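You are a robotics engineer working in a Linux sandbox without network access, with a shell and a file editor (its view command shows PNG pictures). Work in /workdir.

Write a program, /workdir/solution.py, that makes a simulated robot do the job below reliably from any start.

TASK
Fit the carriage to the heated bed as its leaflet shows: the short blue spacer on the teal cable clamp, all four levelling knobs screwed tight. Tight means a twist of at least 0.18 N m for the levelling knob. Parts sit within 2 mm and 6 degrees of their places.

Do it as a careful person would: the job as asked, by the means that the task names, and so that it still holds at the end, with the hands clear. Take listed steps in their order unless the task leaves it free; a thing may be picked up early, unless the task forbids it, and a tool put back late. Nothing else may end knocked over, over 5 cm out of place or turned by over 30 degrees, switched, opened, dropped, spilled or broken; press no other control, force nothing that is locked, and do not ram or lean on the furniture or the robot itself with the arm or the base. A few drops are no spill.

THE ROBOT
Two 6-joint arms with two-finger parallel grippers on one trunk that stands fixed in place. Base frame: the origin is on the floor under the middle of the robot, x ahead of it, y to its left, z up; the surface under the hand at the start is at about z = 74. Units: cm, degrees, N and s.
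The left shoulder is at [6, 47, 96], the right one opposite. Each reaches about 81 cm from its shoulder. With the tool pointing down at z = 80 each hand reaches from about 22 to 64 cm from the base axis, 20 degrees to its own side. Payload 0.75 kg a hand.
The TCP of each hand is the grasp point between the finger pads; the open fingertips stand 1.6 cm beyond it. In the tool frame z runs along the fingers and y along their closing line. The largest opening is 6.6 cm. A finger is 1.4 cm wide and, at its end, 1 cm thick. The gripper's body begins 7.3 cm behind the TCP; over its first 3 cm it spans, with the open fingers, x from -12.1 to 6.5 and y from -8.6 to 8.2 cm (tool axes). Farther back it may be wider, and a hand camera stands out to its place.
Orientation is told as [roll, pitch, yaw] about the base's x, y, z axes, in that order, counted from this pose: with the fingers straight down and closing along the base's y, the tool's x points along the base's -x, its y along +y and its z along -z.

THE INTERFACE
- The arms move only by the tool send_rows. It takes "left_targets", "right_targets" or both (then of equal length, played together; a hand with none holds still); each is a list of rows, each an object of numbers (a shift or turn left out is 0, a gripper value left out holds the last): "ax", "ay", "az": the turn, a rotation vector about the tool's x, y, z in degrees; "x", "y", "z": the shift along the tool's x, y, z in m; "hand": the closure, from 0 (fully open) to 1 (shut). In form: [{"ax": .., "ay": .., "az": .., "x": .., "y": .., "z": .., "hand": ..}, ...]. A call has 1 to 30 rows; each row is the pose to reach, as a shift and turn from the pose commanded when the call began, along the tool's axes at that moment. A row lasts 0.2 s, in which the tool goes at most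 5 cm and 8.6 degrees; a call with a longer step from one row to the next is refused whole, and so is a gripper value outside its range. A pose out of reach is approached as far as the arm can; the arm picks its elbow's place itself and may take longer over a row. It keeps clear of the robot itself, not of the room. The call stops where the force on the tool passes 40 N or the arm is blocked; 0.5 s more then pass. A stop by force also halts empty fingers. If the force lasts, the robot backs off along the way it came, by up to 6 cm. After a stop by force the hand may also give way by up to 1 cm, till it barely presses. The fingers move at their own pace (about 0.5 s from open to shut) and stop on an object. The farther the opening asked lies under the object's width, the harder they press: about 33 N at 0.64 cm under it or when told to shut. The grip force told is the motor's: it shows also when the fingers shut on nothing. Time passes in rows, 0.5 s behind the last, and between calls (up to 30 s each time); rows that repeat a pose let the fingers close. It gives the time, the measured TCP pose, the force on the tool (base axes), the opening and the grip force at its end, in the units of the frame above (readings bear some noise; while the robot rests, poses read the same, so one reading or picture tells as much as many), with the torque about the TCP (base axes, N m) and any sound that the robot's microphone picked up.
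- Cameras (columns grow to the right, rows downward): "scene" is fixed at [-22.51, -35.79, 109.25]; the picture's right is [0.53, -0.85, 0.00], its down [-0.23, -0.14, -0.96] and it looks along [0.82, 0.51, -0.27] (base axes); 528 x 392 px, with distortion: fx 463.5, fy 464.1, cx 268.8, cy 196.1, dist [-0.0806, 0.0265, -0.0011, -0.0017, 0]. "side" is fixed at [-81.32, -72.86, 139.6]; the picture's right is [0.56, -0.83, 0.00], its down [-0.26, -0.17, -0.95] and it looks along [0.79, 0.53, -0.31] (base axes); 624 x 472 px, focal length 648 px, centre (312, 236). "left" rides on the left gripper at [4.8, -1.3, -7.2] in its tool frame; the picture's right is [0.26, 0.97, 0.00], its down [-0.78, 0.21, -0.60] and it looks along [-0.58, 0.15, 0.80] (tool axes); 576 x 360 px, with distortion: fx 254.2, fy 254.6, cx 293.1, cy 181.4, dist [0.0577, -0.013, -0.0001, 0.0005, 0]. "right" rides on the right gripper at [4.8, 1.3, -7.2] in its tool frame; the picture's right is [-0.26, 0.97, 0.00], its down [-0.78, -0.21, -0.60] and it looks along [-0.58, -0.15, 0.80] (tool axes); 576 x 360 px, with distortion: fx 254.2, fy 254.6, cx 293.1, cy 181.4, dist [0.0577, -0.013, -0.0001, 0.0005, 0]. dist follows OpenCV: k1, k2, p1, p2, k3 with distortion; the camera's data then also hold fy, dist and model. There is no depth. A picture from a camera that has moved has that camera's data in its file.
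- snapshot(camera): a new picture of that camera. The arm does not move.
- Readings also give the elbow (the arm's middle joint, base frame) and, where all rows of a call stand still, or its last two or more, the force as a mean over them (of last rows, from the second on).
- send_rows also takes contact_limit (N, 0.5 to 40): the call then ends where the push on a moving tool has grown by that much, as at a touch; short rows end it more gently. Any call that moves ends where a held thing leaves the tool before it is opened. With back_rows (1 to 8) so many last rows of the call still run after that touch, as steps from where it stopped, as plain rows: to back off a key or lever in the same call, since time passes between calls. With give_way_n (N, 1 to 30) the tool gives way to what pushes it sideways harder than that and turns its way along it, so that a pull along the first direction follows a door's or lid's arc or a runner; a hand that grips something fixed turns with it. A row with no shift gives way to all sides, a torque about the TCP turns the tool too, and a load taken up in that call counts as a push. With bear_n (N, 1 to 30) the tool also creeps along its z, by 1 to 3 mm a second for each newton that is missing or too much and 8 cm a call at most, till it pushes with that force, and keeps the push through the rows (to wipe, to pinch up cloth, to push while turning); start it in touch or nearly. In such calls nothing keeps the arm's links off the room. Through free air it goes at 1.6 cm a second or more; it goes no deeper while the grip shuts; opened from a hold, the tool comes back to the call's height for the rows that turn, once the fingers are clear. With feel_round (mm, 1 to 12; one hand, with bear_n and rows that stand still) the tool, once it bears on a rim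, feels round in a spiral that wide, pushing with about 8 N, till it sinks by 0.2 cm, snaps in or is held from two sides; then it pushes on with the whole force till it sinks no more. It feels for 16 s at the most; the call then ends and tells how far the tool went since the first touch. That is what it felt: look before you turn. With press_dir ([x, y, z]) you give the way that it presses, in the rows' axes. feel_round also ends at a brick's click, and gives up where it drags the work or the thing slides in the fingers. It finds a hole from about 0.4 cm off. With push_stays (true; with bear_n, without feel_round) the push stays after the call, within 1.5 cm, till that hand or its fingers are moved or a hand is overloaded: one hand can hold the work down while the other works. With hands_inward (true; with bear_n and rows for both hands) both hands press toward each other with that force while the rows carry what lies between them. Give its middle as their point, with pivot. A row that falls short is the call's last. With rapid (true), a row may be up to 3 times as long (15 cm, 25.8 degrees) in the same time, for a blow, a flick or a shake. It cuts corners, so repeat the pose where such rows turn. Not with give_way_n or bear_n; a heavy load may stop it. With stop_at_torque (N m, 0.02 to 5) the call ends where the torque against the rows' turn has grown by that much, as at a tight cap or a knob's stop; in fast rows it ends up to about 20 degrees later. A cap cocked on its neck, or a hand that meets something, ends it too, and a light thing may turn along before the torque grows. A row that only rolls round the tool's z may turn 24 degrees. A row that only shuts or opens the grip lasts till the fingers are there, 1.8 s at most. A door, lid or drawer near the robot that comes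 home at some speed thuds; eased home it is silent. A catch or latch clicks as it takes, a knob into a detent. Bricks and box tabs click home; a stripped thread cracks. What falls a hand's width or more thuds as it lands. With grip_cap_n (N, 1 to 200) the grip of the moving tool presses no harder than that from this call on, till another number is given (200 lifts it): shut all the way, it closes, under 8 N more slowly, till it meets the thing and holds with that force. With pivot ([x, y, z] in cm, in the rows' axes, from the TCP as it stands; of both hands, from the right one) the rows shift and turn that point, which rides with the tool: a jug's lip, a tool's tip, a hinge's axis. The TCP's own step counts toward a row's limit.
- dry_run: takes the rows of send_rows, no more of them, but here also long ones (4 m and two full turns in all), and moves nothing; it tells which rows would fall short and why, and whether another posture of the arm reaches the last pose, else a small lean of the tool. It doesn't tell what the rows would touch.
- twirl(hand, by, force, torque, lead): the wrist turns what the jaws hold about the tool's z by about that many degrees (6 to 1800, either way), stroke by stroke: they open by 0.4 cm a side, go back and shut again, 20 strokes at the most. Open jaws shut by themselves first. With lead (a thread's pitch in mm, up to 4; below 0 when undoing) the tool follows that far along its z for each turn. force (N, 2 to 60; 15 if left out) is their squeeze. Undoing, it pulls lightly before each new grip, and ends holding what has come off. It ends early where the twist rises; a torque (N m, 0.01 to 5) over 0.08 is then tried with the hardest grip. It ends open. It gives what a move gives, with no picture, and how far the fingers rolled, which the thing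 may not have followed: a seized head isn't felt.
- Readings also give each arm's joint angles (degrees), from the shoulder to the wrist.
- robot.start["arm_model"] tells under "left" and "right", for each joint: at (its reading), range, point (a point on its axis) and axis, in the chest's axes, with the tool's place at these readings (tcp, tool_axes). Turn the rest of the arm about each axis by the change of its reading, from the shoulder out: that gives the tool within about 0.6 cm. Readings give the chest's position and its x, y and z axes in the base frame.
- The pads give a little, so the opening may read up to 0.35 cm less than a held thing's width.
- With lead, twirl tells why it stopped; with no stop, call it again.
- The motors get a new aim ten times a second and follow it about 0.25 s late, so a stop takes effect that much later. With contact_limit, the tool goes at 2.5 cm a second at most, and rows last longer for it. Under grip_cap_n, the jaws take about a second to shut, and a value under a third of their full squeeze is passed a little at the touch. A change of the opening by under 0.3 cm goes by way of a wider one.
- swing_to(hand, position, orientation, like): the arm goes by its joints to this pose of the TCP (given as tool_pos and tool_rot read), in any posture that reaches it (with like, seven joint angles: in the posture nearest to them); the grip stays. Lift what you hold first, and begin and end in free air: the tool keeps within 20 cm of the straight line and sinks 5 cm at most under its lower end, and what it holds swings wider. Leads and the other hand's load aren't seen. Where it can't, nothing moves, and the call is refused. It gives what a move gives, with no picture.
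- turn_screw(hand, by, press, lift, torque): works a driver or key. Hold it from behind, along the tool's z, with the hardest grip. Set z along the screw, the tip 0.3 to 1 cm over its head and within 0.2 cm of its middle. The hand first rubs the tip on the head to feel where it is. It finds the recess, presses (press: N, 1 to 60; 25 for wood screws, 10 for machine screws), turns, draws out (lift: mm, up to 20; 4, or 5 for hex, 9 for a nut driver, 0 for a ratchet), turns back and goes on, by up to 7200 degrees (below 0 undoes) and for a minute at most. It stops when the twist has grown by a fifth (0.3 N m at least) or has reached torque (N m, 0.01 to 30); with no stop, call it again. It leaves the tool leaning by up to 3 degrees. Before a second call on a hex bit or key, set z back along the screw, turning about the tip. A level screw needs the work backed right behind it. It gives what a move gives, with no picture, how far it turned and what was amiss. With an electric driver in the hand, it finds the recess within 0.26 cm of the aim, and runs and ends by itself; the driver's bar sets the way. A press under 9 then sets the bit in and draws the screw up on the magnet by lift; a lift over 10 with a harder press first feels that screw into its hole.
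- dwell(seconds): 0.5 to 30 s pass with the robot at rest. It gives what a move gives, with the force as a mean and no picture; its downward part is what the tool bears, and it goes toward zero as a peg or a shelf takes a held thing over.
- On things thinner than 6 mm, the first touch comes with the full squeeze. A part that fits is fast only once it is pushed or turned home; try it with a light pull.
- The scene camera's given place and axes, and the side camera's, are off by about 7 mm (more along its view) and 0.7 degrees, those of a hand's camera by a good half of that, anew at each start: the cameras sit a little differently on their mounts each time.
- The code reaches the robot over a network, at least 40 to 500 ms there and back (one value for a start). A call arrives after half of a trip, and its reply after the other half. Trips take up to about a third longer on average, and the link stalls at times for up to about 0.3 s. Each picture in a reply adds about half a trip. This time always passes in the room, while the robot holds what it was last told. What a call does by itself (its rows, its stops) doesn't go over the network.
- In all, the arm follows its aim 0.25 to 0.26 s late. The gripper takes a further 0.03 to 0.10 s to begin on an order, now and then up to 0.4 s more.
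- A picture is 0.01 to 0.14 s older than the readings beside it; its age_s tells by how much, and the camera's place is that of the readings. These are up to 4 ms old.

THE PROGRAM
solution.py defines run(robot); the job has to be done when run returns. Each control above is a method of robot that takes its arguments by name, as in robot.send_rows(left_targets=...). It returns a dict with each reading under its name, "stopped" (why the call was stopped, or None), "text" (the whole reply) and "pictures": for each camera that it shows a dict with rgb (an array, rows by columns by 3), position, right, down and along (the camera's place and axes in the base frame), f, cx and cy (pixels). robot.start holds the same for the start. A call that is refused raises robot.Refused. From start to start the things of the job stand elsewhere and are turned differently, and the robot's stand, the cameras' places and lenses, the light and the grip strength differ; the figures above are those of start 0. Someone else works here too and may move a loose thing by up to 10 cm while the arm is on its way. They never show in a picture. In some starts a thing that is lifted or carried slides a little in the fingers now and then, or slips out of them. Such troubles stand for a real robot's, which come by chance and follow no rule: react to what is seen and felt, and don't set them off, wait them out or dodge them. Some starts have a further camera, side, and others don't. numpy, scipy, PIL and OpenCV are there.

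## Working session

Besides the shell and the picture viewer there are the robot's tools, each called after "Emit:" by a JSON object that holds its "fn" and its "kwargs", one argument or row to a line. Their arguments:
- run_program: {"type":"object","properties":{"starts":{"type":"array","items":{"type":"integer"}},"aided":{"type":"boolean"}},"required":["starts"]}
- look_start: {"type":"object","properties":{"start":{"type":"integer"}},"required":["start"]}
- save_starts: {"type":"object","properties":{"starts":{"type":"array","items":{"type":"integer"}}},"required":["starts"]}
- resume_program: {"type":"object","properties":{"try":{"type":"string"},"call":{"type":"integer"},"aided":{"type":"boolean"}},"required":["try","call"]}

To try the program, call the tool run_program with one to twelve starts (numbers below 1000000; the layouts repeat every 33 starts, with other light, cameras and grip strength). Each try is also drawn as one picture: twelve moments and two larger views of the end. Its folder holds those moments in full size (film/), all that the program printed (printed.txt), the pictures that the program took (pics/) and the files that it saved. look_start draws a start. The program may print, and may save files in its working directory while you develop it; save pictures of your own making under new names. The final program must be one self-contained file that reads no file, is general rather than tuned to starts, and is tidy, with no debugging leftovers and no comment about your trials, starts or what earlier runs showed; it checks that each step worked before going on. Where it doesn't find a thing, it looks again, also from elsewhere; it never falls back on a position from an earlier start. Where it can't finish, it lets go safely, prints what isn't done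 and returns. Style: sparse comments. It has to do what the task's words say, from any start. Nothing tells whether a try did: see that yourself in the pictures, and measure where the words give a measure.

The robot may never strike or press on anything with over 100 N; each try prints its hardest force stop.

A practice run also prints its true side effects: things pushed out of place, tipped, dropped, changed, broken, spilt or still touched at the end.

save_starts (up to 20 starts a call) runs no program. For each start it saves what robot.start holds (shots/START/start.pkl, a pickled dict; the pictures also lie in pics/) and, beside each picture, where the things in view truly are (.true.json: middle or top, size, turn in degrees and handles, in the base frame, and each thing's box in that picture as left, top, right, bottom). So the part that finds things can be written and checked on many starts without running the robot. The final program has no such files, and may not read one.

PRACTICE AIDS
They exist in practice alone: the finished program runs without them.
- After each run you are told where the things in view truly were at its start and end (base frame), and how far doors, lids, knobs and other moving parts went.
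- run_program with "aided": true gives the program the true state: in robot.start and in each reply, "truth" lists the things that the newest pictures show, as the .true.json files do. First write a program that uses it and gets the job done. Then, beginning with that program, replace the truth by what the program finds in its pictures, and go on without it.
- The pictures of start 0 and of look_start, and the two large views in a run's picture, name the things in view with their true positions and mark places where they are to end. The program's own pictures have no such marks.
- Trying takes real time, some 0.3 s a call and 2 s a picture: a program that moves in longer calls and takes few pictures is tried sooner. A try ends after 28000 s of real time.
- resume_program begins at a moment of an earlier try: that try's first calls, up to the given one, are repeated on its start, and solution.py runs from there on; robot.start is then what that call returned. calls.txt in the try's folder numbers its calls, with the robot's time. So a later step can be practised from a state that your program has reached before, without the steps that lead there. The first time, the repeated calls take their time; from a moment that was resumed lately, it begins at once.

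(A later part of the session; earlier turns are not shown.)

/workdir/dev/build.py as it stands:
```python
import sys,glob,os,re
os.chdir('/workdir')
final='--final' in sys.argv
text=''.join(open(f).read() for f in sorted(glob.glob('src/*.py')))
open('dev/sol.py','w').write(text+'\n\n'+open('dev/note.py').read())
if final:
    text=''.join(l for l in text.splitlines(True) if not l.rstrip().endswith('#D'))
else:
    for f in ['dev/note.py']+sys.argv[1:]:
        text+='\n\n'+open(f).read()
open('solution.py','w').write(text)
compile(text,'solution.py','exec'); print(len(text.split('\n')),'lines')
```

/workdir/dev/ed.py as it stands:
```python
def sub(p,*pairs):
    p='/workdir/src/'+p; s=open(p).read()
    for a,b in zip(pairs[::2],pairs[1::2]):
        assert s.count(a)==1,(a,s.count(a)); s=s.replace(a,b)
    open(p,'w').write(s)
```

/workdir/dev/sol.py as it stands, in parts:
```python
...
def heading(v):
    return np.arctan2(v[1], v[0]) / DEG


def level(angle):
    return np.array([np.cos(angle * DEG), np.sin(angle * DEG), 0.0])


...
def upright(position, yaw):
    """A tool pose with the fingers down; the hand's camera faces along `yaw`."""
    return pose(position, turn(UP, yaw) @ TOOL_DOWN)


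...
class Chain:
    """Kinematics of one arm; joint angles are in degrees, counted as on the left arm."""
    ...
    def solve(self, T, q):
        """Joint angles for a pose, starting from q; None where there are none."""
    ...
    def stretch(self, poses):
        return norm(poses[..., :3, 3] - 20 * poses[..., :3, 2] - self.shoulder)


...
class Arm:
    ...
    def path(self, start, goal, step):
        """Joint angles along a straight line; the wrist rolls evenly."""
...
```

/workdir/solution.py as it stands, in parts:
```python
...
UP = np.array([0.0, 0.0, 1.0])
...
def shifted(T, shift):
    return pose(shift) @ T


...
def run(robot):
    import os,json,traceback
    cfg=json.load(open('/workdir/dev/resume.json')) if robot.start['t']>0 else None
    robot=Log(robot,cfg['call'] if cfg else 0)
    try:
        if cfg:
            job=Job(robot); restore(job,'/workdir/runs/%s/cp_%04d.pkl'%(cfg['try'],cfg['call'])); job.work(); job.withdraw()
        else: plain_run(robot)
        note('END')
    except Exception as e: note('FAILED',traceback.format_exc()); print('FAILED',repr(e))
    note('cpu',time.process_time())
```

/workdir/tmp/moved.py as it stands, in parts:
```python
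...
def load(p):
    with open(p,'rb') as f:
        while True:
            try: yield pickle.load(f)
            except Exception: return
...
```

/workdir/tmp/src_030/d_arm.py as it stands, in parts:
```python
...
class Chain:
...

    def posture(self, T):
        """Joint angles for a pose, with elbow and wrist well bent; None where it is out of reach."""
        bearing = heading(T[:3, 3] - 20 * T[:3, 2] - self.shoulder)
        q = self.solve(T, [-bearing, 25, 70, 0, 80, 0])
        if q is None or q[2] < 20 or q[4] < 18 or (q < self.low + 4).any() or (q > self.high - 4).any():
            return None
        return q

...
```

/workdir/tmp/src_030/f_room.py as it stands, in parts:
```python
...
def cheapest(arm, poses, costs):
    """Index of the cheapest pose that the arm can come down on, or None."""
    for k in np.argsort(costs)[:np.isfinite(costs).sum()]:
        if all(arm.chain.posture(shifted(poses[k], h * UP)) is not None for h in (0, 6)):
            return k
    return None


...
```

Emit:
{"fn": "run_program", "kwargs": {
  "starts": [235,236,237,238,239,240,241,242,243,244,251,266]
}}

```text
start 235: the program ran to its end; ended at 1599 s after 725 calls; force stops 0; side effects: none; picture: runs/033_start235/film.png
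truly, at the start (base frame, cm): tall spacer middle [59.4, 10.8, 75.7], turned -153.0 degrees; tall spacer middle [60.3, 36.4, 75.7], turned -41.0 degrees; tall spacer middle [31.0, 13.9, 74.8], turned -90.0 degrees; short spacer middle [38.4, 38.9, 75.4], turned -71.0 degrees; bed carriage middle [44.0, -18.2, 76.9], turned -17.0 degrees; levelling knob middle [32.4, 35.3, 75.3], turned 114.0 degrees; levelling knob middle [32.2, 26.9, 75.2], turned 100.0 degrees; levelling knob middle [53.9, 28.4, 75.5], turned -108.0 degrees; levelling knob middle [44.3, 22.1, 75.5], turned -71.0 degrees; heated bed middle [46.9, 5.5, 76.5], turned -90.0 degrees; heated bed kit board middle [49.0, 5.5, 74.9], turned -90.0 degrees
truly, at the end (base frame, cm): tall spacer middle [41.4, -1.3, 76.2], turned 126.0 degrees; tall spacer middle [53.5, -1.3, 76.2], turned -120.0 degrees; tall spacer middle [41.3, 13.0, 76.2], turned -158.0 degrees; short spacer middle [53.3, 13.2, 76.5], turned -160.0 degrees; bed carriage middle [47.4, 5.9, 78.2], turned -89.0 degrees; levelling knob middle [53.5, -1.2, 78.2], turned -119.0 degrees; levelling knob middle [41.5, -1.4, 78.2], turned 62.0 degrees; levelling knob middle [53.3, 13.2, 78.2], turned 2.0 degrees; levelling knob middle [41.3, 13.0, 78.2], turned 71.0 degrees; heated bed middle [47.8, 5.9, 76.5], turned -89.0 degrees; heated bed kit board middle [49.2, 5.4, 74.9], turned -90.0 degrees
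Trying again: the levelling knob is no longer there.
The carriage is fitted and all four knobs are tight.

start 236: the program ran to its end; ended at 1599 s after 692 calls; force stops 0; side effects: none; picture: runs/033_start236/film.png
truly, at the start (base frame, cm): tall spacer middle [50.7, 37.9, 75.7], turned -139.0 degrees; tall spacer middle [35.8, 24.0, 75.7], turned 172.0 degrees; tall spacer middle [53.7, -8.6, 75.7], turned -168.0 degrees; short spacer middle [46.0, 35.3, 75.4], turned -28.0 degrees; bed carriage middle [33.9, -18.9, 76.5], turned -76.0 degrees; levelling knob middle [28.8, 21.5, 75.5], turned 18.0 degrees; levelling knob middle [55.5, 10.4, 75.5], turned 72.0 degrees; levelling knob middle [38.1, 37.7, 75.5], turned 41.0 degrees; levelling knob middle [64.9, 32.6, 74.8], turned -81.0 degrees; heated bed middle [41.9, 5.5, 76.5], turned -90.0 degrees; heated bed kit board middle [44.0, 5.5, 74.9], turned -90.0 degrees
truly, at the end (base frame, cm): tall spacer middle [35.6, -1.3, 76.2], turned 10.0 degrees; tall spacer middle [35.8, 13.1, 76.2], turned 10.0 degrees; tall spacer middle [47.5, -1.6, 76.2], turned 162.0 degrees; bed carriage middle [41.7, 5.7, 78.2], turned -91.0 degrees; levelling knob middle [47.8, 12.8, 78.2], turned 45.0 degrees; levelling knob middle [35.5, -1.3, 78.2], turned -25.0 degrees; levelling knob middle [35.8, 13.1, 78.2], turned -175.0 degrees; levelling knob middle [47.5, -1.6, 78.2], turned -161.0 degrees; heated bed middle [42.1, 5.7, 76.5], turned -91.0 degrees; heated bed kit board middle [44.2, 5.4, 74.9], turned -90.0 degrees
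The carriage is fitted and all four knobs are tight.

start 237: the program ran to its end; ended at 1520 s after 726 calls; force stops 0; side effects: none; picture: runs/033_start237/film.png
truly, at the start (base frame, cm): tall spacer middle [41.1, 23.7, 75.7], turned 60.0 degrees; tall spacer middle [36.6, 27.4, 75.7], turned 8.0 degrees; tall spacer middle [29.2, 7.6, 75.7], turned -162.0 degrees; short spacer middle [39.2, 35.7, 75.4], turned 83.0 degrees; bed carriage middle [50.8, -22.7, 76.6], turned 6.0 degrees; levelling knob middle [56.4, 5.2, 75.5], turned 70.0 degrees; levelling knob middle [58.6, 18.2, 75.5], turned -150.0 degrees; levelling knob middle [43.0, 30.7, 75.5], turned -23.0 degrees; levelling knob middle [60.8, 26.6, 75.2], turned -5.0 degrees; heated bed middle [41.9, 5.5, 76.5], turned -90.0 degrees; heated bed kit board middle [44.0, 5.5, 74.9], turned -90.0 degrees; heated bed leaflet middle [75.8, -3.3, 87.3], turned -87.0 degrees
truly, at the end (base frame, cm): tall spacer middle [35.3, -1.4, 76.2], turned -151.0 degrees; tall spacer middle [47.3, -1.7, 76.2], turned 5.0 degrees; tall spacer middle [35.7, 13.0, 76.2], turned 4.0 degrees; short spacer middle [47.7, 12.7, 76.5], turned -128.0 degrees; bed carriage middle [41.5, 5.6, 78.2], turned -91.0 degrees; levelling knob middle [35.4, -1.4, 78.2], turned -6.0 degrees; levelling knob middle [47.4, -1.7, 78.2], turned 144.0 degrees; levelling knob middle [47.7, 12.7, 78.2], turned 83.0 degrees; levelling knob middle [35.7, 13.0, 78.2], turned -102.0 degrees; heated bed middle [41.9, 5.6, 76.5], turned -91.0 degrees; heated bed kit board middle [44.2, 5.4, 74.9], turned -90.0 degrees
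Trying again: a pose is out of the left arm's reach.
The carriage is fitted and all four knobs are tight.

start 238: the program ran to its end; ended at 1410 s after 647 calls; force stops 0; side effects: none; picture: runs/033_start238/film.png
truly, at the start (base frame, cm): tall spacer middle [48.2, 29.0, 75.7], turned -141.0 degrees; tall spacer middle [39.5, 34.3, 75.7], turned -125.0 degrees; tall spacer middle [58.1, 8.5, 75.7], turned -60.0 degrees; short spacer middle [54.2, 10.0, 75.4], turned 114.0 degrees; bed carriage middle [39.2, -21.1, 76.9], turned -101.0 degrees; levelling knob middle [31.7, 31.2, 75.5], turned 163.0 degrees; levelling knob middle [37.8, 23.9, 75.5], turned -111.0 degrees; levelling knob middle [59.8, 17.6, 75.5], turned 100.0 degrees; levelling knob middle [55.1, 28.3, 75.5], turned -177.0 degrees; heated bed middle [41.9, 0.5, 76.5], turned -90.0 degrees; heated bed kit board middle [44.0, 0.5, 74.9], turned -90.0 degrees; heated bed leaflet middle [73.7, -0.2, 87.3], turned -89.0 degrees
truly, at the end (base frame, cm): tall spacer middle [36.0, 7.4, 76.2], turned 62.0 degrees; tall spacer middle [36.5, -7.0, 76.2], turned 107.0 degrees; tall spacer middle [48.5, -6.5, 76.2], turned -88.0 degrees; short spacer middle [48.0, 7.8, 76.5], turned 129.0 degrees; bed carriage middle [42.3, 0.5, 78.2], turned 92.0 degrees; levelling knob middle [48.0, 7.8, 78.2], turned -82.0 degrees; levelling knob middle [36.0, 7.4, 78.2], turned 33.0 degrees; levelling knob middle [48.5, -6.6, 78.2], turned 68.0 degrees; levelling knob middle [36.5, -7.0, 78.2], turned -71.0 degrees; heated bed middle [42.7, 0.4, 76.5], turned -88.0 degrees; heated bed kit board middle [44.2, 0.5, 74.9], turned -90.0 degrees
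The carriage is fitted and all four knobs are tight.

start 239: the program ran to its end; ended at 1490 s after 657 calls; force stops 0; side effects: none; picture: runs/033_start239/film.png
truly, at the start (base frame, cm): tall spacer middle [53.5, 14.8, 75.7], turned 131.0 degrees; tall spacer middle [26.1, 19.5, 74.9], turned 45.0 degrees; tall spacer middle [56.8, 31.2, 75.7], turned 39.0 degrees; short spacer middle [46.1, 20.9, 75.4], turned 13.0 degrees; bed carriage middle [38.6, -26.1, 76.7], turned -158.0 degrees; levelling knob middle [34.8, 20.2, 75.5], turned -151.0 degrees; levelling knob middle [50.3, 30.9, 75.5], turned -73.0 degrees; levelling knob middle [70.1, 23.7, 74.8], turned -10.0 degrees; levelling knob middle [41.9, 13.4, 75.5], turned -178.0 degrees; heated bed middle [41.9, 0.5, 76.5], turned -90.0 degrees; heated bed kit board middle [44.0, 0.5, 74.9], turned -90.0 degrees; heated bed leaflet middle [73.2, -1.7, 87.3], turned -93.0 degrees
truly, at the end (base frame, cm): tall spacer middle [36.5, -7.3, 76.2], turned 113.0 degrees; tall spacer middle [36.4, 7.1, 76.2], turned 167.0 degrees; tall spacer middle [48.5, -7.2, 76.2], turned 54.0 degrees; short spacer middle [48.3, 7.2, 76.5], turned -54.0 degrees; bed carriage middle [42.5, -0.1, 78.2], turned 91.0 degrees; levelling knob middle [48.4, 7.2, 78.2], turned -37.0 degrees; levelling knob middle [48.5, -7.2, 78.2], turned -55.0 degrees; levelling knob middle [36.5, -7.3, 78.2], turned 138.0 degrees; levelling knob middle [36.4, 7.1, 78.2], turned -33.0 degrees; heated bed middle [42.8, 0.0, 76.5], turned -89.0 degrees; heated bed kit board middle [44.2, 0.4, 74.9], turned -90.0 degrees
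Trying again: the left arm was stopped: stopped in row 6 (left hand): the held thing left the tool; the commanded pose is now the measured one.
The carriage is fitted and all four knobs are tight.

start 240: the program ran to its end; ended at 1458 s after 677 calls; force stops 0; side effects: none; picture: runs/033_start240/film.png
truly, at the start (base frame, cm): tall spacer middle [34.7, 11.7, 75.7], turned 169.0 degrees; tall spacer middle [54.4, 5.5, 75.7], turned 27.0 degrees; tall spacer middle [52.2, 18.6, 75.7], turned -179.0 degrees; short spacer middle [26.5, 33.6, 74.6], turned -177.0 degrees; bed carriage middle [40.6, -24.7, 76.8], turned 21.0 degrees; levelling knob middle [55.2, 31.4, 75.5], turned 31.0 degrees; levelling knob middle [46.8, 25.8, 75.5], turned -92.0 degrees; levelling knob middle [36.6, 33.3, 75.5], turned 127.0 degrees; levelling knob middle [67.2, 26.9, 74.8], turned -172.0 degrees; heated bed middle [41.9, 0.5, 76.5], turned -90.0 degrees; heated bed kit board middle [44.0, 0.5, 74.9], turned -90.0 degrees; heated bed leaflet middle [76.8, -3.5, 87.3], turned -84.0 degrees
truly, at the end (base frame, cm): tall spacer middle [36.6, 7.0, 76.2], turned -17.0 degrees; tall spacer middle [48.5, -7.4, 76.2], turned -18.0 degrees; tall spacer middle [36.5, -7.4, 76.2], turned 10.0 degrees; short spacer middle [48.5, 7.0, 76.5], turned 2.0 degrees; bed carriage middle [42.6, -0.2, 78.2], turned -90.0 degrees; levelling knob middle [36.5, -7.4, 78.2], turned 127.0 degrees; levelling knob middle [36.6, 7.0, 78.2], turned 64.0 degrees; levelling knob middle [48.6, 7.0, 78.2], turned -122.0 degrees; levelling knob middle [48.5, -7.4, 78.2], turned -58.0 degrees; heated bed middle [42.9, -0.2, 76.5], turned -90.0 degrees; heated bed kit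 board middle [44.2, 0.4, 74.9], turned -90.0 degrees
Trying again: the tall spacer is no longer there.
The carriage is fitted and all four knobs are tight.

start 241: the program ran to its end; ended at 1509 s after 664 calls; force stops 0; side effects: none; picture: runs/033_start241/film.png
truly, at the start (base frame, cm): tall spacer middle [33.1, 40.2, 75.7], turned 146.0 degrees; tall spacer middle [26.6, 42.4, 74.8], turned 88.0 degrees; tall spacer middle [41.0, 27.7, 75.7], turned -110.0 degrees; short spacer middle [26.2, 29.2, 74.6], turned -118.0 degrees; bed carriage middle [50.8, -13.1, 76.9], turned -14.0 degrees; levelling knob middle [41.7, 41.4, 75.5], turned -152.0 degrees; levelling knob middle [46.8, 25.7, 75.5], turned -145.0 degrees; levelling knob middle [55.3, 17.5, 75.5], turned 113.0 degrees; levelling knob middle [48.3, 39.6, 75.5], turned 172.0 degrees; heated bed middle [41.9, 10.5, 76.5], turned -90.0 degrees; heated bed kit board middle [44.0, 10.5, 74.9], turned -90.0 degrees
truly, at the end (base frame, cm): tall spacer middle [35.5, 17.5, 76.2], turned -13.0 degrees; tall spacer middle [47.8, 3.2, 76.2], turned 120.0 degrees; tall spacer middle [35.8, 3.0, 76.2], turned -140.0 degrees; short spacer middle [47.4, 17.7, 76.5], turned -91.0 degrees; bed carriage middle [41.7, 10.3, 78.2], turned 91.0 degrees; levelling knob middle [35.5, 17.4, 78.2], turned -4.0 degrees; levelling knob middle [47.5, 17.7, 78.2], turned -18.0 degrees; levelling knob middle [47.8, 3.3, 78.2], turned 107.0 degrees; levelling knob middle [35.8, 3.0, 78.2], turned -56.0 degrees; heated bed middle [42.0, 10.3, 76.5], turned -89.0 degrees; heated bed kit board middle [44.2, 10.3, 74.9], turned -90.0 degrees
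Trying again: the short spacer is no longer there.
The carriage is fitted and all four knobs are tight.

start 242: the program ran to its end; ended at 1514 s after 723 calls; force stops 0; side effects: none; picture: runs/033_start242/film.png
truly, at the start (base frame, cm): tall spacer middle [62.5, -9.9, 75.7], turned -24.0 degrees; tall spacer middle [39.7, 32.2, 75.7], turned -64.0 degrees; tall spacer middle [31.3, -2.8, 74.9], turned -107.0 degrees; short spacer middle [46.2, 19.2, 75.4], turned -84.0 degrees; bed carriage middle [57.5, -25.9, 76.7], turned 18.0 degrees; levelling knob middle [41.8, 27.0, 75.5], turned -81.0 degrees; levelling knob middle [53.3, 14.9, 75.5], turned 164.0 degrees; levelling knob middle [54.0, 30.0, 75.5], turned 77.0 degrees; levelling knob middle [60.9, 24.0, 75.5], turned 94.0 degrees; heated bed middle [46.9, 0.5, 76.5], turned -90.0 degrees; heated bed kit board middle [49.0, 0.5, 74.9], turned -90.0 degrees
truly, at the end (base frame, cm): tall spacer middle [52.7, -6.4, 76.2], turned -53.0 degrees; tall spacer middle [40.8, -6.7, 76.2], turned 135.0 degrees; tall spacer middle [40.4, 7.8, 76.2], turned -27.0 degrees; short spacer middle [52.4, 8.0, 76.5], turned -173.0 degrees; bed carriage middle [46.5, 0.7, 78.2], turned 91.0 degrees; levelling knob middle [40.5, 7.8, 78.2], turned 76.0 degrees; levelling knob middle [40.8, -6.6, 78.2], turned -55.0 degrees; levelling knob middle [52.8, -6.4, 78.2], turned 71.0 degrees; levelling knob middle [52.5, 8.0, 78.2], turned -16.0 degrees; heated bed middle [47.0, 0.7, 76.5], turned -89.0 degrees
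The carriage is fitted and all four knobs are tight.

start 243: the program ran to its end; ended at 1528 s after 652 calls; force stops 0; side effects: none; picture: runs/033_start243/film.png
truly, at the start (base frame, cm): tall spacer middle [61.8, 8.4, 74.9], turned -14.0 degrees; tall spacer middle [48.6, 32.6, 75.7], turned 146.0 degrees; tall spacer middle [39.4, 19.0, 75.7], turned 159.0 degrees; short spacer middle [54.4, 33.5, 75.4], turned -38.0 degrees; bed carriage middle [39.6, -23.1, 76.9], turned 29.0 degrees; levelling knob middle [27.2, 8.4, 75.2], turned -90.0 degrees; levelling knob middle [28.5, -1.9, 75.5], turned 29.0 degrees; levelling knob middle [32.3, 30.4, 75.5], turned -26.0 degrees; levelling knob middle [56.1, 25.0, 75.5], turned 109.0 degrees; heated bed middle [41.9, 0.5, 76.5], turned -90.0 degrees; heated bed kit board middle [44.0, 0.5, 74.9], turned -90.0 degrees; heated bed leaflet middle [75.3, 1.2, 87.3], turned -87.0 degrees
truly, at the end (base frame, cm): tall spacer middle [48.6, -6.9, 76.2], turned -57.0 degrees; tall spacer middle [36.6, -7.2, 76.2], turned 66.0 degrees; tall spacer middle [36.3, 7.2, 76.2], turned -9.0 degrees; bed carriage middle [42.5, 0.1, 78.2], turned -89.0 degrees; levelling knob middle [36.3, 7.2, 78.2], turned 153.0 degrees; levelling knob middle [36.6, -7.2, 78.2], turned -150.0 degrees; levelling knob middle [48.3, 7.5, 78.2], turned 90.0 degrees; levelling knob middle [48.6, -6.9, 78.2], turned 131.0 degrees; heated bed middle [42.9, 0.2, 76.5], turned -89.0 degrees; heated bed kit board middle [44.2, 0.5, 74.9], turned -90.0 degrees
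The carriage is fitted and all four knobs are tight.

start 244: the program ran to its end; ended at 1507 s after 689 calls; force stops 0; side effects: none; picture: runs/033_start244/film.png
truly, at the start (base frame, cm): tall spacer middle [35.4, 21.5, 75.7], turned 13.0 degrees; tall spacer middle [54.1, 17.9, 75.7], turned 117.0 degrees; tall spacer middle [59.1, 20.0, 75.7], turned 146.0 degrees; short spacer middle [56.5, 28.0, 75.4], turned -14.0 degrees; bed carriage middle [46.0, -23.8, 76.9], turned -95.0 degrees; levelling knob middle [26.9, 12.3, 74.9], turned 142.0 degrees; levelling knob middle [47.7, 30.6, 75.5], turned -4.0 degrees; levelling knob middle [34.0, 32.5, 75.5], turned 77.0 degrees; levelling knob middle [41.7, 27.2, 75.5], turned -84.0 degrees; heated bed middle [41.9, 0.5, 76.5], turned -90.0 degrees; heated bed kit board middle [44.0, 0.5, 74.9], turned -90.0 degrees
truly, at the end (base frame, cm): tall spacer middle [36.6, 7.2, 76.2], turned -156.0 degrees; tall spacer middle [36.8, -7.2, 76.2], turned 120.0 degrees; tall spacer middle [48.8, -7.0, 76.2], turned 87.0 degrees; short spacer middle [48.6, 7.4, 76.5], turned -89.0 degrees; bed carriage middle [42.8, 0.1, 78.2], turned 91.0 degrees; levelling knob middle [36.6, 7.2, 78.2], turned -7.0 degrees; levelling knob middle [48.9, -7.0, 78.2], turned 82.0 degrees; levelling knob middle [48.6, 7.4, 78.2], turned -177.0 degrees; levelling knob middle [36.9, -7.2, 78.2], turned 25.0 degrees; heated bed middle [43.1, 0.1, 76.5], turned -89.0 degrees; heated bed kit board middle [44.2, 0.5, 74.9], turned -90.0 degrees
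Trying again: the right arm was stopped: stopped in row 6 (right hand): the held thing left the tool; the commanded pose is now the measured one.
The carriage is fitted and all four knobs are tight.

start 251: the program ran to its end; ended at 1451 s after 680 calls; force stops 0; side effects: none; picture: runs/033_start251/film.png
truly, at the start (base frame, cm): tall spacer middle [62.0, 14.8, 74.9], turned -59.0 degrees; tall spacer middle [50.5, 19.9, 75.7], turned -54.0 degrees; tall spacer middle [45.5, 26.2, 75.7], turned 30.0 degrees; short spacer middle [51.5, 28.3, 75.4], turned -18.0 degrees; bed carriage middle [38.2, -22.3, 76.9], turned -132.0 degrees; levelling knob middle [56.0, 1.9, 75.5], turned 172.0 degrees; levelling knob middle [30.4, 29.4, 75.5], turned 109.0 degrees; levelling knob middle [60.8, 8.5, 75.2], turned 107.0 degrees; levelling knob middle [60.6, 24.9, 75.3], turned -74.0 degrees; heated bed middle [41.9, 0.5, 76.5], turned -90.0 degrees; heated bed kit board middle [44.0, 0.5, 74.9], turned -90.0 degrees
truly, at the end (base frame, cm): tall spacer middle [48.5, -7.0, 76.2], turned -107.0 degrees; tall spacer middle [36.3, 7.2, 76.2], turned 138.0 degrees; tall spacer middle [36.6, -7.2, 76.2], turned -109.0 degrees; short spacer middle [48.2, 7.4, 76.5], turned -96.0 degrees; bed carriage middle [42.4, 0.0, 78.2], turned 91.0 degrees; levelling knob middle [36.5, -7.2, 78.2], turned -9.0 degrees; levelling knob middle [36.2, 7.2, 78.2], turned -111.0 degrees; levelling knob middle [48.5, -7.0, 78.2], turned -123.0 degrees; levelling knob middle [48.2, 7.4, 78.2], turned -4.0 degrees; heated bed middle [42.8, 0.1, 76.5], turned -89.0 degrees; heated bed kit board middle [44.2, 0.5, 74.9], turned -90.0 degrees
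The carriage is fitted and all four knobs are tight.

start 266: the program ran to its end; ended at 1739 s after 816 calls; force stops 0; side effects: none; picture: runs/033_start266/film.png
truly, at the start (base frame, cm): tall spacer middle [36.5, 12.9, 74.9], turned 86.0 degrees; tall spacer middle [68.4, 27.8, 75.7], turned -97.0 degrees; tall spacer middle [58.3, 28.7, 75.7], turned 100.0 degrees; short spacer middle [64.5, -8.6, 75.4], turned -47.0 degrees; bed carriage middle [53.5, -25.4, 76.8], turned 14.0 degrees; levelling knob middle [47.7, 13.2, 75.5], turned -108.0 degrees; levelling knob middle [38.8, 20.5, 75.5], turned -86.0 degrees; levelling knob middle [46.5, 32.2, 75.5], turned 146.0 degrees; levelling knob middle [64.4, 32.4, 75.5], turned 178.0 degrees; heated bed middle [51.9, 0.5, 76.5], turned -90.0 degrees; heated bed kit board middle [54.0, 0.5, 74.9], turned -90.0 degrees
truly, at the end (base frame, cm): tall spacer middle [45.8, 7.7, 76.2], turned 170.0 degrees; tall spacer middle [57.4, -7.0, 76.2], turned -152.0 degrees; tall spacer middle [45.4, -6.7, 76.2], turned 93.0 degrees; short spacer middle [57.8, 7.4, 76.5], turned 28.0 degrees; bed carriage middle [51.5, 0.3, 78.2], turned 89.0 degrees; levelling knob middle [45.5, -6.8, 78.2], turned 128.0 degrees; levelling knob middle [57.5, -7.0, 78.2], turned 83.0 degrees; levelling knob middle [45.8, 7.6, 78.2], turned -62.0 degrees; levelling knob middle [57.8, 7.4, 78.2], turned 67.0 degrees
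Trying again: the tall spacer is no longer there.
The carriage is fitted and all four knobs are tight.
```

```bash
cd /workdir; for s in 239 244; do grep -B4 -A12 "TROUBLE.*held thing left" runs/033_start$s/notes.txt | grep -v "loose\|wider" | cut -c1-190; echo; done; grep -B8 -A12 "TROUBLE.*out of" runs/033_start237/notes.txt | grep -v wider | cut -c1-200; python3 dev/sum.py 033 | grep -o "K([^)]*)" | awk '{print $4}' | sort -n | sed -n '1p;$p'; python3 dev/sum.py 033 | grep -o "K([0-9]*" | sort | sed -n '1p;$p'
```

```text
 385  862 plan levelling knob 14.23 left <[0.   0.   1.22] z[ 0.  0. -1.] y60>
 388  869 hover levelling knob [-0.01  0.02  0.06] 102 0.98 lean -0.00 left
 389  874 at [-0.1   0.02  0.02] F[0.8, -0.1, 3.0] T[0.07, 0.18, -0.02] gap5.57 
 391  878 STOPPED F[1.5, -0.7, 0.0] T[0.05, 0.22, 0.01] gap0.00 ['stopped in row 6 (left hand): the held thing left the tool; the commanded pose is now the measu']
 391  878 TROUBLE the left arm was stopped: stopped in row 6 (left hand): the held thing left the tool; the commanded pose is now the measured one
 392  879 reset [-0.04 -0.2  -0.11  0.03  0.11 -0.04] F[-1.0, 0.5, 3.1] T[-0.01, -0.05, 0.01] gap0.00 
 397  887 CHECKPOINT levelling knob
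 401  894 inspect levelling knob <[69.83 23.97 74.73] z[0.   0.01 1.  ] y20> [0.89 0.89 0.89 0.89 0.9 ] 
 401  894 plan levelling knob 20.47 left <[ 0.39 -0.    1.54] z[-0.53  0.   -0.85] y162>
 404  902 hover levelling knob [ 0.01 -0.06 -0.05] 96 0.92 lean 32.00 left
 405  907 at [-0.16 -0.02 -0.14] F[-15.0, 5.9, 7.7] T[-0.29, -0.19, -0.13] gap5.59 
 408  910 picked <[0.56 0.   1.68] z[-0.53  0.   -0.85] y180> <[0.22 0.02 1.58] z[-0.52  0.   -0.86] y180> 61 0.77 F[8.8, -3.7, -5.1] T[-0.02, -0.17, 0.0] gap3.78 
 408  910 destination 17.93 <[-4.9   0.    2.95] z[0. 0. 1.] y-40> None
 414  925    offset [ 0.1  -0.01  0.43] 0.10  held [0.25 0.   1.53] 30.74 68 0.86 bed 165 0.64 F [ 0.  -0.7  2.7]  
 424  946 inspect levelling knob <[36.91 -0.13 78.26] z[-0.03  0.    1.  ] y3> [0.94 0.94 0.95 0.95 0.94] 

 155  303 plan carriage 3.04 right <[0.39 0.   1.07] z[ 0.17 -0.   -0.98] y90>
 158  311 hover carriage [ 0.11  0.02 -0.01] 168 0.96 lean -10.00 right
 159  315 at [-0.14 -0.09  0.03] F[-0.6, -0.9, 3.8] T[-0.04, 0.25, 0.04] gap6.21 
 161  319 STOPPED F[6.2, 3.1, -0.2] T[-0.2, 0.21, 0.05] gap0.00 ['stopped in row 6 (right hand): the held thing left the tool; the commanded pose is now the meas']
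 161  319 TROUBLE the right arm was stopped: stopped in row 6 (right hand): the held thing left the tool; the commanded pose is now the measured one
 162  320 reset [ 0.01 -0.24 -0.05  0.03  0.06 -0.05] F[-0.3, 1.0, 2.0] T[0.0, -0.03, -0.07] gap0.00 
 168  332 CHECKPOINT carriage
 170  335 carriage? <[ 45.24 -24.26  77.12] z[ 0.   -0.11  0.99] y176> 293 0.98 
 175  346 inspect carriage <[ 45.32 -24.25  77.16] z[ 0.   -0.11  0.99] y176> [0.81] 
 175  346 plan carriage 2.74 right <[0.39 0.   1.01] z[ 0.17 -0.   -0.98] y90>
 179  355 hover carriage [ 0.03 -0.11 -0.04] 175 0.93 lean -10.00 right

 411  854 firm 0.41 136.54 134.69 F[-1.0, 1.4, 12.4] T[0.11, 0.29, 0.41] gap3.77   
 412  855 firm 0.45 131.70 129.69 F[-2.4, 2.9, 12.4] T[0.05, 0.16, 0.45] gap3.77   
 412  855 stroke 2206.21 0.45
 416  858 confirm True levelling knob [-0.02 -0.09  0.14] 1.03 102 0.98  
 416  858 CHECKPOINT levelling knob
 421  869 inspect levelling knob <[58.02 18.62 75.68] z[0.01 0.02 1.  ] y9> [0.98 0.98 0.98 0.98 0.97] 
 421  869 plan levelling knob 12.03 left <[0.   0.   1.47] z[ 0.  0. -1.] y75>
 424  875 hover levelling knob [ 0.12 -0.01  0.06] 104 1.00 lean -0.00 left
 424  875 TROUBLE a pose is out of the left arm's reach
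 429  882 CHECKPOINT levelling knob
 433  890 inspect levelling knob <[56.03  5.53 75.48] z[0.01 0.01 1.  ] y23> [0.94 0.94 0.95 0.94 0.94] 
 433  890 plan levelling knob 17.44 left <[0.39 0.   1.48] z[-0.44  0.   -0.9 ] y132>
 436  897 hover levelling knob [-0.04  0.16 -0.06] 103 0.99 lean 26.00 left
 437  901 at [ 0.14  0.03 -0.08] F[-6.4, 5.9, 2.7] T[0.1, 0.15, 0.01] gap5.57 
 440  904 picked <[0.24 0.   1.57] z[-0.43  0.   -0.9 ] y180> <[0.16 0.04 1.61] z[-0.43  0.   -0.9 ] y180> 78 0.95 F[4.7, -4.2, -4.5] T[-0.02, -0.14, -0.03] gap3.76 
 440  904 destination 15.61 <[-4.9   0.    2.95] z[0. 0. 1.] y-170> None
 446  917    offset [0.16 0.01 0.58] 0.16  held [0.15 0.03 1.61] 25.15 70 0.85 bed 86 0.77 F [ 1.  -0.7  2.4]  
 456  939 inspect levelling knob <[36.56  5.19 78.2 ] z[-0.    0.01  1.  ] y3> [0.94 0.94 0.94 0.94 0.94] 
0.43
0.60
K(2191
K(2230
```

```bash
cd /workdir; python3 - <<'EOF'
import sys,pickle,numpy as np
sys.path.insert(0,'dev')
import sol
from sol import *
start=pickle.load(open('runs/033_start237/log.pkl','rb'))[2]
for side in('left','right'):
    c=Chain(start,side); print(side,c.low,c.high,c.shoulder)
    for d in (58,58.8,59.3,59.6,59.7,59.8,59.9,60,60.1,60.2):
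        T=upright(c.shoulder+d*level(-28*np.sign(c.shoulder[1]))+(0,0,76.9-c.shoulder[2]),0)
        q=c.solve(T,[-heading(T[:3,3]-c.shoulder),25,70,0,80,0]); print('  ',d,round(float(c.stretch(T)),2),None if q is None else q.round(1))
EOF
```

```text
left [-175. -104.    2. -175. -105. -175.] [175.  70. 178. 175. 126. 175.] [ 5.99 47.01 96.  ]
   58 58.01 [28.  61.3 44.7  0.  74.  27.9]
   58.8 58.81 [28.  64.2 39.   0.  76.9 27.9]
   59.3 59.31 [28.  66.3 34.7  0.  79.  27.9]
   59.6 59.61 [28.  67.8 31.7  0.  80.5 27.9]
   59.7 59.71 [28.  68.3 30.6  0.  81.1 27.9]
   59.8 59.81 [28.  68.9 29.5  0.  81.7 27.9]
   59.9 59.91 [28.  69.5 28.2  0.  82.3 27.9]
   60 60.01 [28.  70.2 26.9  0.  83.  27.9]
   60.1 60.11 [28.  70.9 25.4  0.  83.7 27.9]
   60.2 60.21 [28.  71.7 23.8  0.  84.5 27.9]
right [-175. -104.    2. -175. -105. -175.] [175.  70. 178. 175. 126. 175.] [  5.99 -46.99  96.  ]
   58 58.01 [-28.   61.4  44.7  -0.   74.  -27.9]
   58.8 58.81 [-28.   64.2  39.   -0.   76.9 -27.9]
   59.3 59.31 [-28.   66.3  34.7  -0.   79.  -27.9]
   59.6 59.61 [-28.   67.8  31.7  -0.   80.5 -27.9]
   59.7 59.71 [-28.   68.3  30.6  -0.   81.1 -27.9]
   59.8 59.81 [-28.   68.9  29.5  -0.   81.7 -27.9]
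   59.9 59.91 [-28.   69.5  28.2  -0.   82.3 -27.9]
   60 60.01 [-28.   70.2  26.9  -0.   83.  -27.9]
   60.1 60.11 [-28.   70.9  25.4  -0.   83.7 -27.9]
   60.2 60.21 [-28.   71.7  23.8  -0.   84.5 -27.9]
```

```bash
cd /workdir; rm -f runs/033*/fits.pkl; cat > tmp/e3.py <<'EOF'
import sys; sys.path.insert(0,'/workdir/dev')
from ed import sub
sub('d_arm.py',
'''    def posture(self, T):
''','''    def posture(self, T, margin=2.5):
''',
'''        if q is None or q[2] < 20 or q[4] < 18 or (q < self.low + 4).any() or (q > self.high - 4).any():
''','''        if q is None or q[2] < 20 or q[4] < 18 or (q < self.low + margin).any() or (q > self.high - margin).any():
''')
sub('f_room.py',
'''    """Index of the cheapest pose that the arm can come down on, or None."""
''','''    """Index of the cheapest pose that the arm can come down on with room to correct, or None."""
''',
'''arm.chain.posture(shifted(poses[k], h * UP)) is not None''','''arm.chain.posture(shifted(poses[k], h * UP), margin=4) is not None''')
EOF
python3 tmp/e3.py && python3 dev/build.py --final && python3 tmp/unused.py && awk 'length>120{print FNR": "length}' solution.py; grep -n "#" solution.py | cut -c1-150; grep -n "print(\|^import\|^from\|open(" solution.py; cp solution.py tmp/final_034.py; diff tmp/final_031.py solution.py
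```

```text
1971 lines
never read: [('run', 1958), ('__init__', 124), ('_', 419)]
undefined: []
side_test 573 {'outside'}
measure 365 {'reach'}
grip 463 {'lean'}
18:# ---------------------------------------------------------------- geometry
107:# ---------------------------------------------------------------- pictures
297:# ---------------------------------------------------------------- the fingers
331:# ---------------------------------------------------------------- the heated bed
426:# ---------------------------------------------------------------- the parts
445:    PLAY = spread([0.25, 0.04, 0.25], [1, 5, 1])  # between the pads
678:        self.range = 99  # how far off the picture was that gave the pose
687:# ---------------------------------------------------------------- the arms
802:        self.hand = inverse(nominal_mount(1 if side == "left" else -1))  # the tool, seen from its camera
807:        self.unsure = True  # the commanded pose is known only roughly
923:        except Trouble:  # the joints' friction can pass for a hard touch
984:# ---------------------------------------------------------------- calibration
1128:# ---------------------------------------------------------------- room to move
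1216:# ---------------------------------------------------------------- looking
1238:        self.loose, self.fitted = [], []  # in the base frame; in the bed's frame
1239:        self.mirages = []  # places where a likely patch proved to be no part
1241:        self.held = None  # in the working tool's frame
1242:        self.origin = None  # the held thing as it lay, and the tool's pose on it
1243:        self.pending = None  # a part that may have reached its seat
1474:# ---------------------------------------------------------------- the job
1476:THREAD_RUN = 0.44  # how far a knob goes down from its first catch to its seat
1477:TURNING_GRIP = pose((0, 0, TIP), TOOL_DOWN)  # keeps the fingertips well above the carriage
1479:AMPLE_TWIST = 0.42  # as read, with the wrist's friction
1493:    # ---- planning
1571:    # ---- handling
1715:                origin, self.origin = self.origin, None  # a threaded knob is not to be put back
1752:    # ---- the leaflet's steps
1819:    # ---- shifting the bed
1895:    # ---- the whole
1963:    except Exception as trouble:  # whatever it was, the hands still have to let go
7:import copy
9:import cv2
10:import numpy as np
11:from scipy.spatial.transform import Rotation
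1948:                print(f"Trying again: {trouble}.")
1964:        print(f"Stopped: {trouble}.")
1968:        print(f"The hands may not be clear: {trouble}.")
1970:    print(f"Not fitted: {left}." if left else "The carriage is fitted and all four knobs are tight.")
747c747
<     def posture(self, T):
---
>     def posture(self, T, margin=2.5):
751c751
<         if q is None or q[2] < 20 or q[4] < 18 or (q < self.low + 4).any() or (q > self.high - 4).any():
---
>         if q is None or q[2] < 20 or q[4] < 18 or (q < self.low + margin).any() or (q > self.high - margin).any():
1189c1189
<     """Index of the cheapest pose that the arm can come down on, or None."""
---
>     """Index of the cheapest pose that the arm can come down on with room to correct, or None."""
1191c1191
<         if all(arm.chain.posture(shifted(poses[k], h * UP)) is not None for h in (0, 6)):
---
>         if all(arm.chain.posture(shifted(poses[k], h * UP), margin=4) is not None for h in (0, 6)):
```

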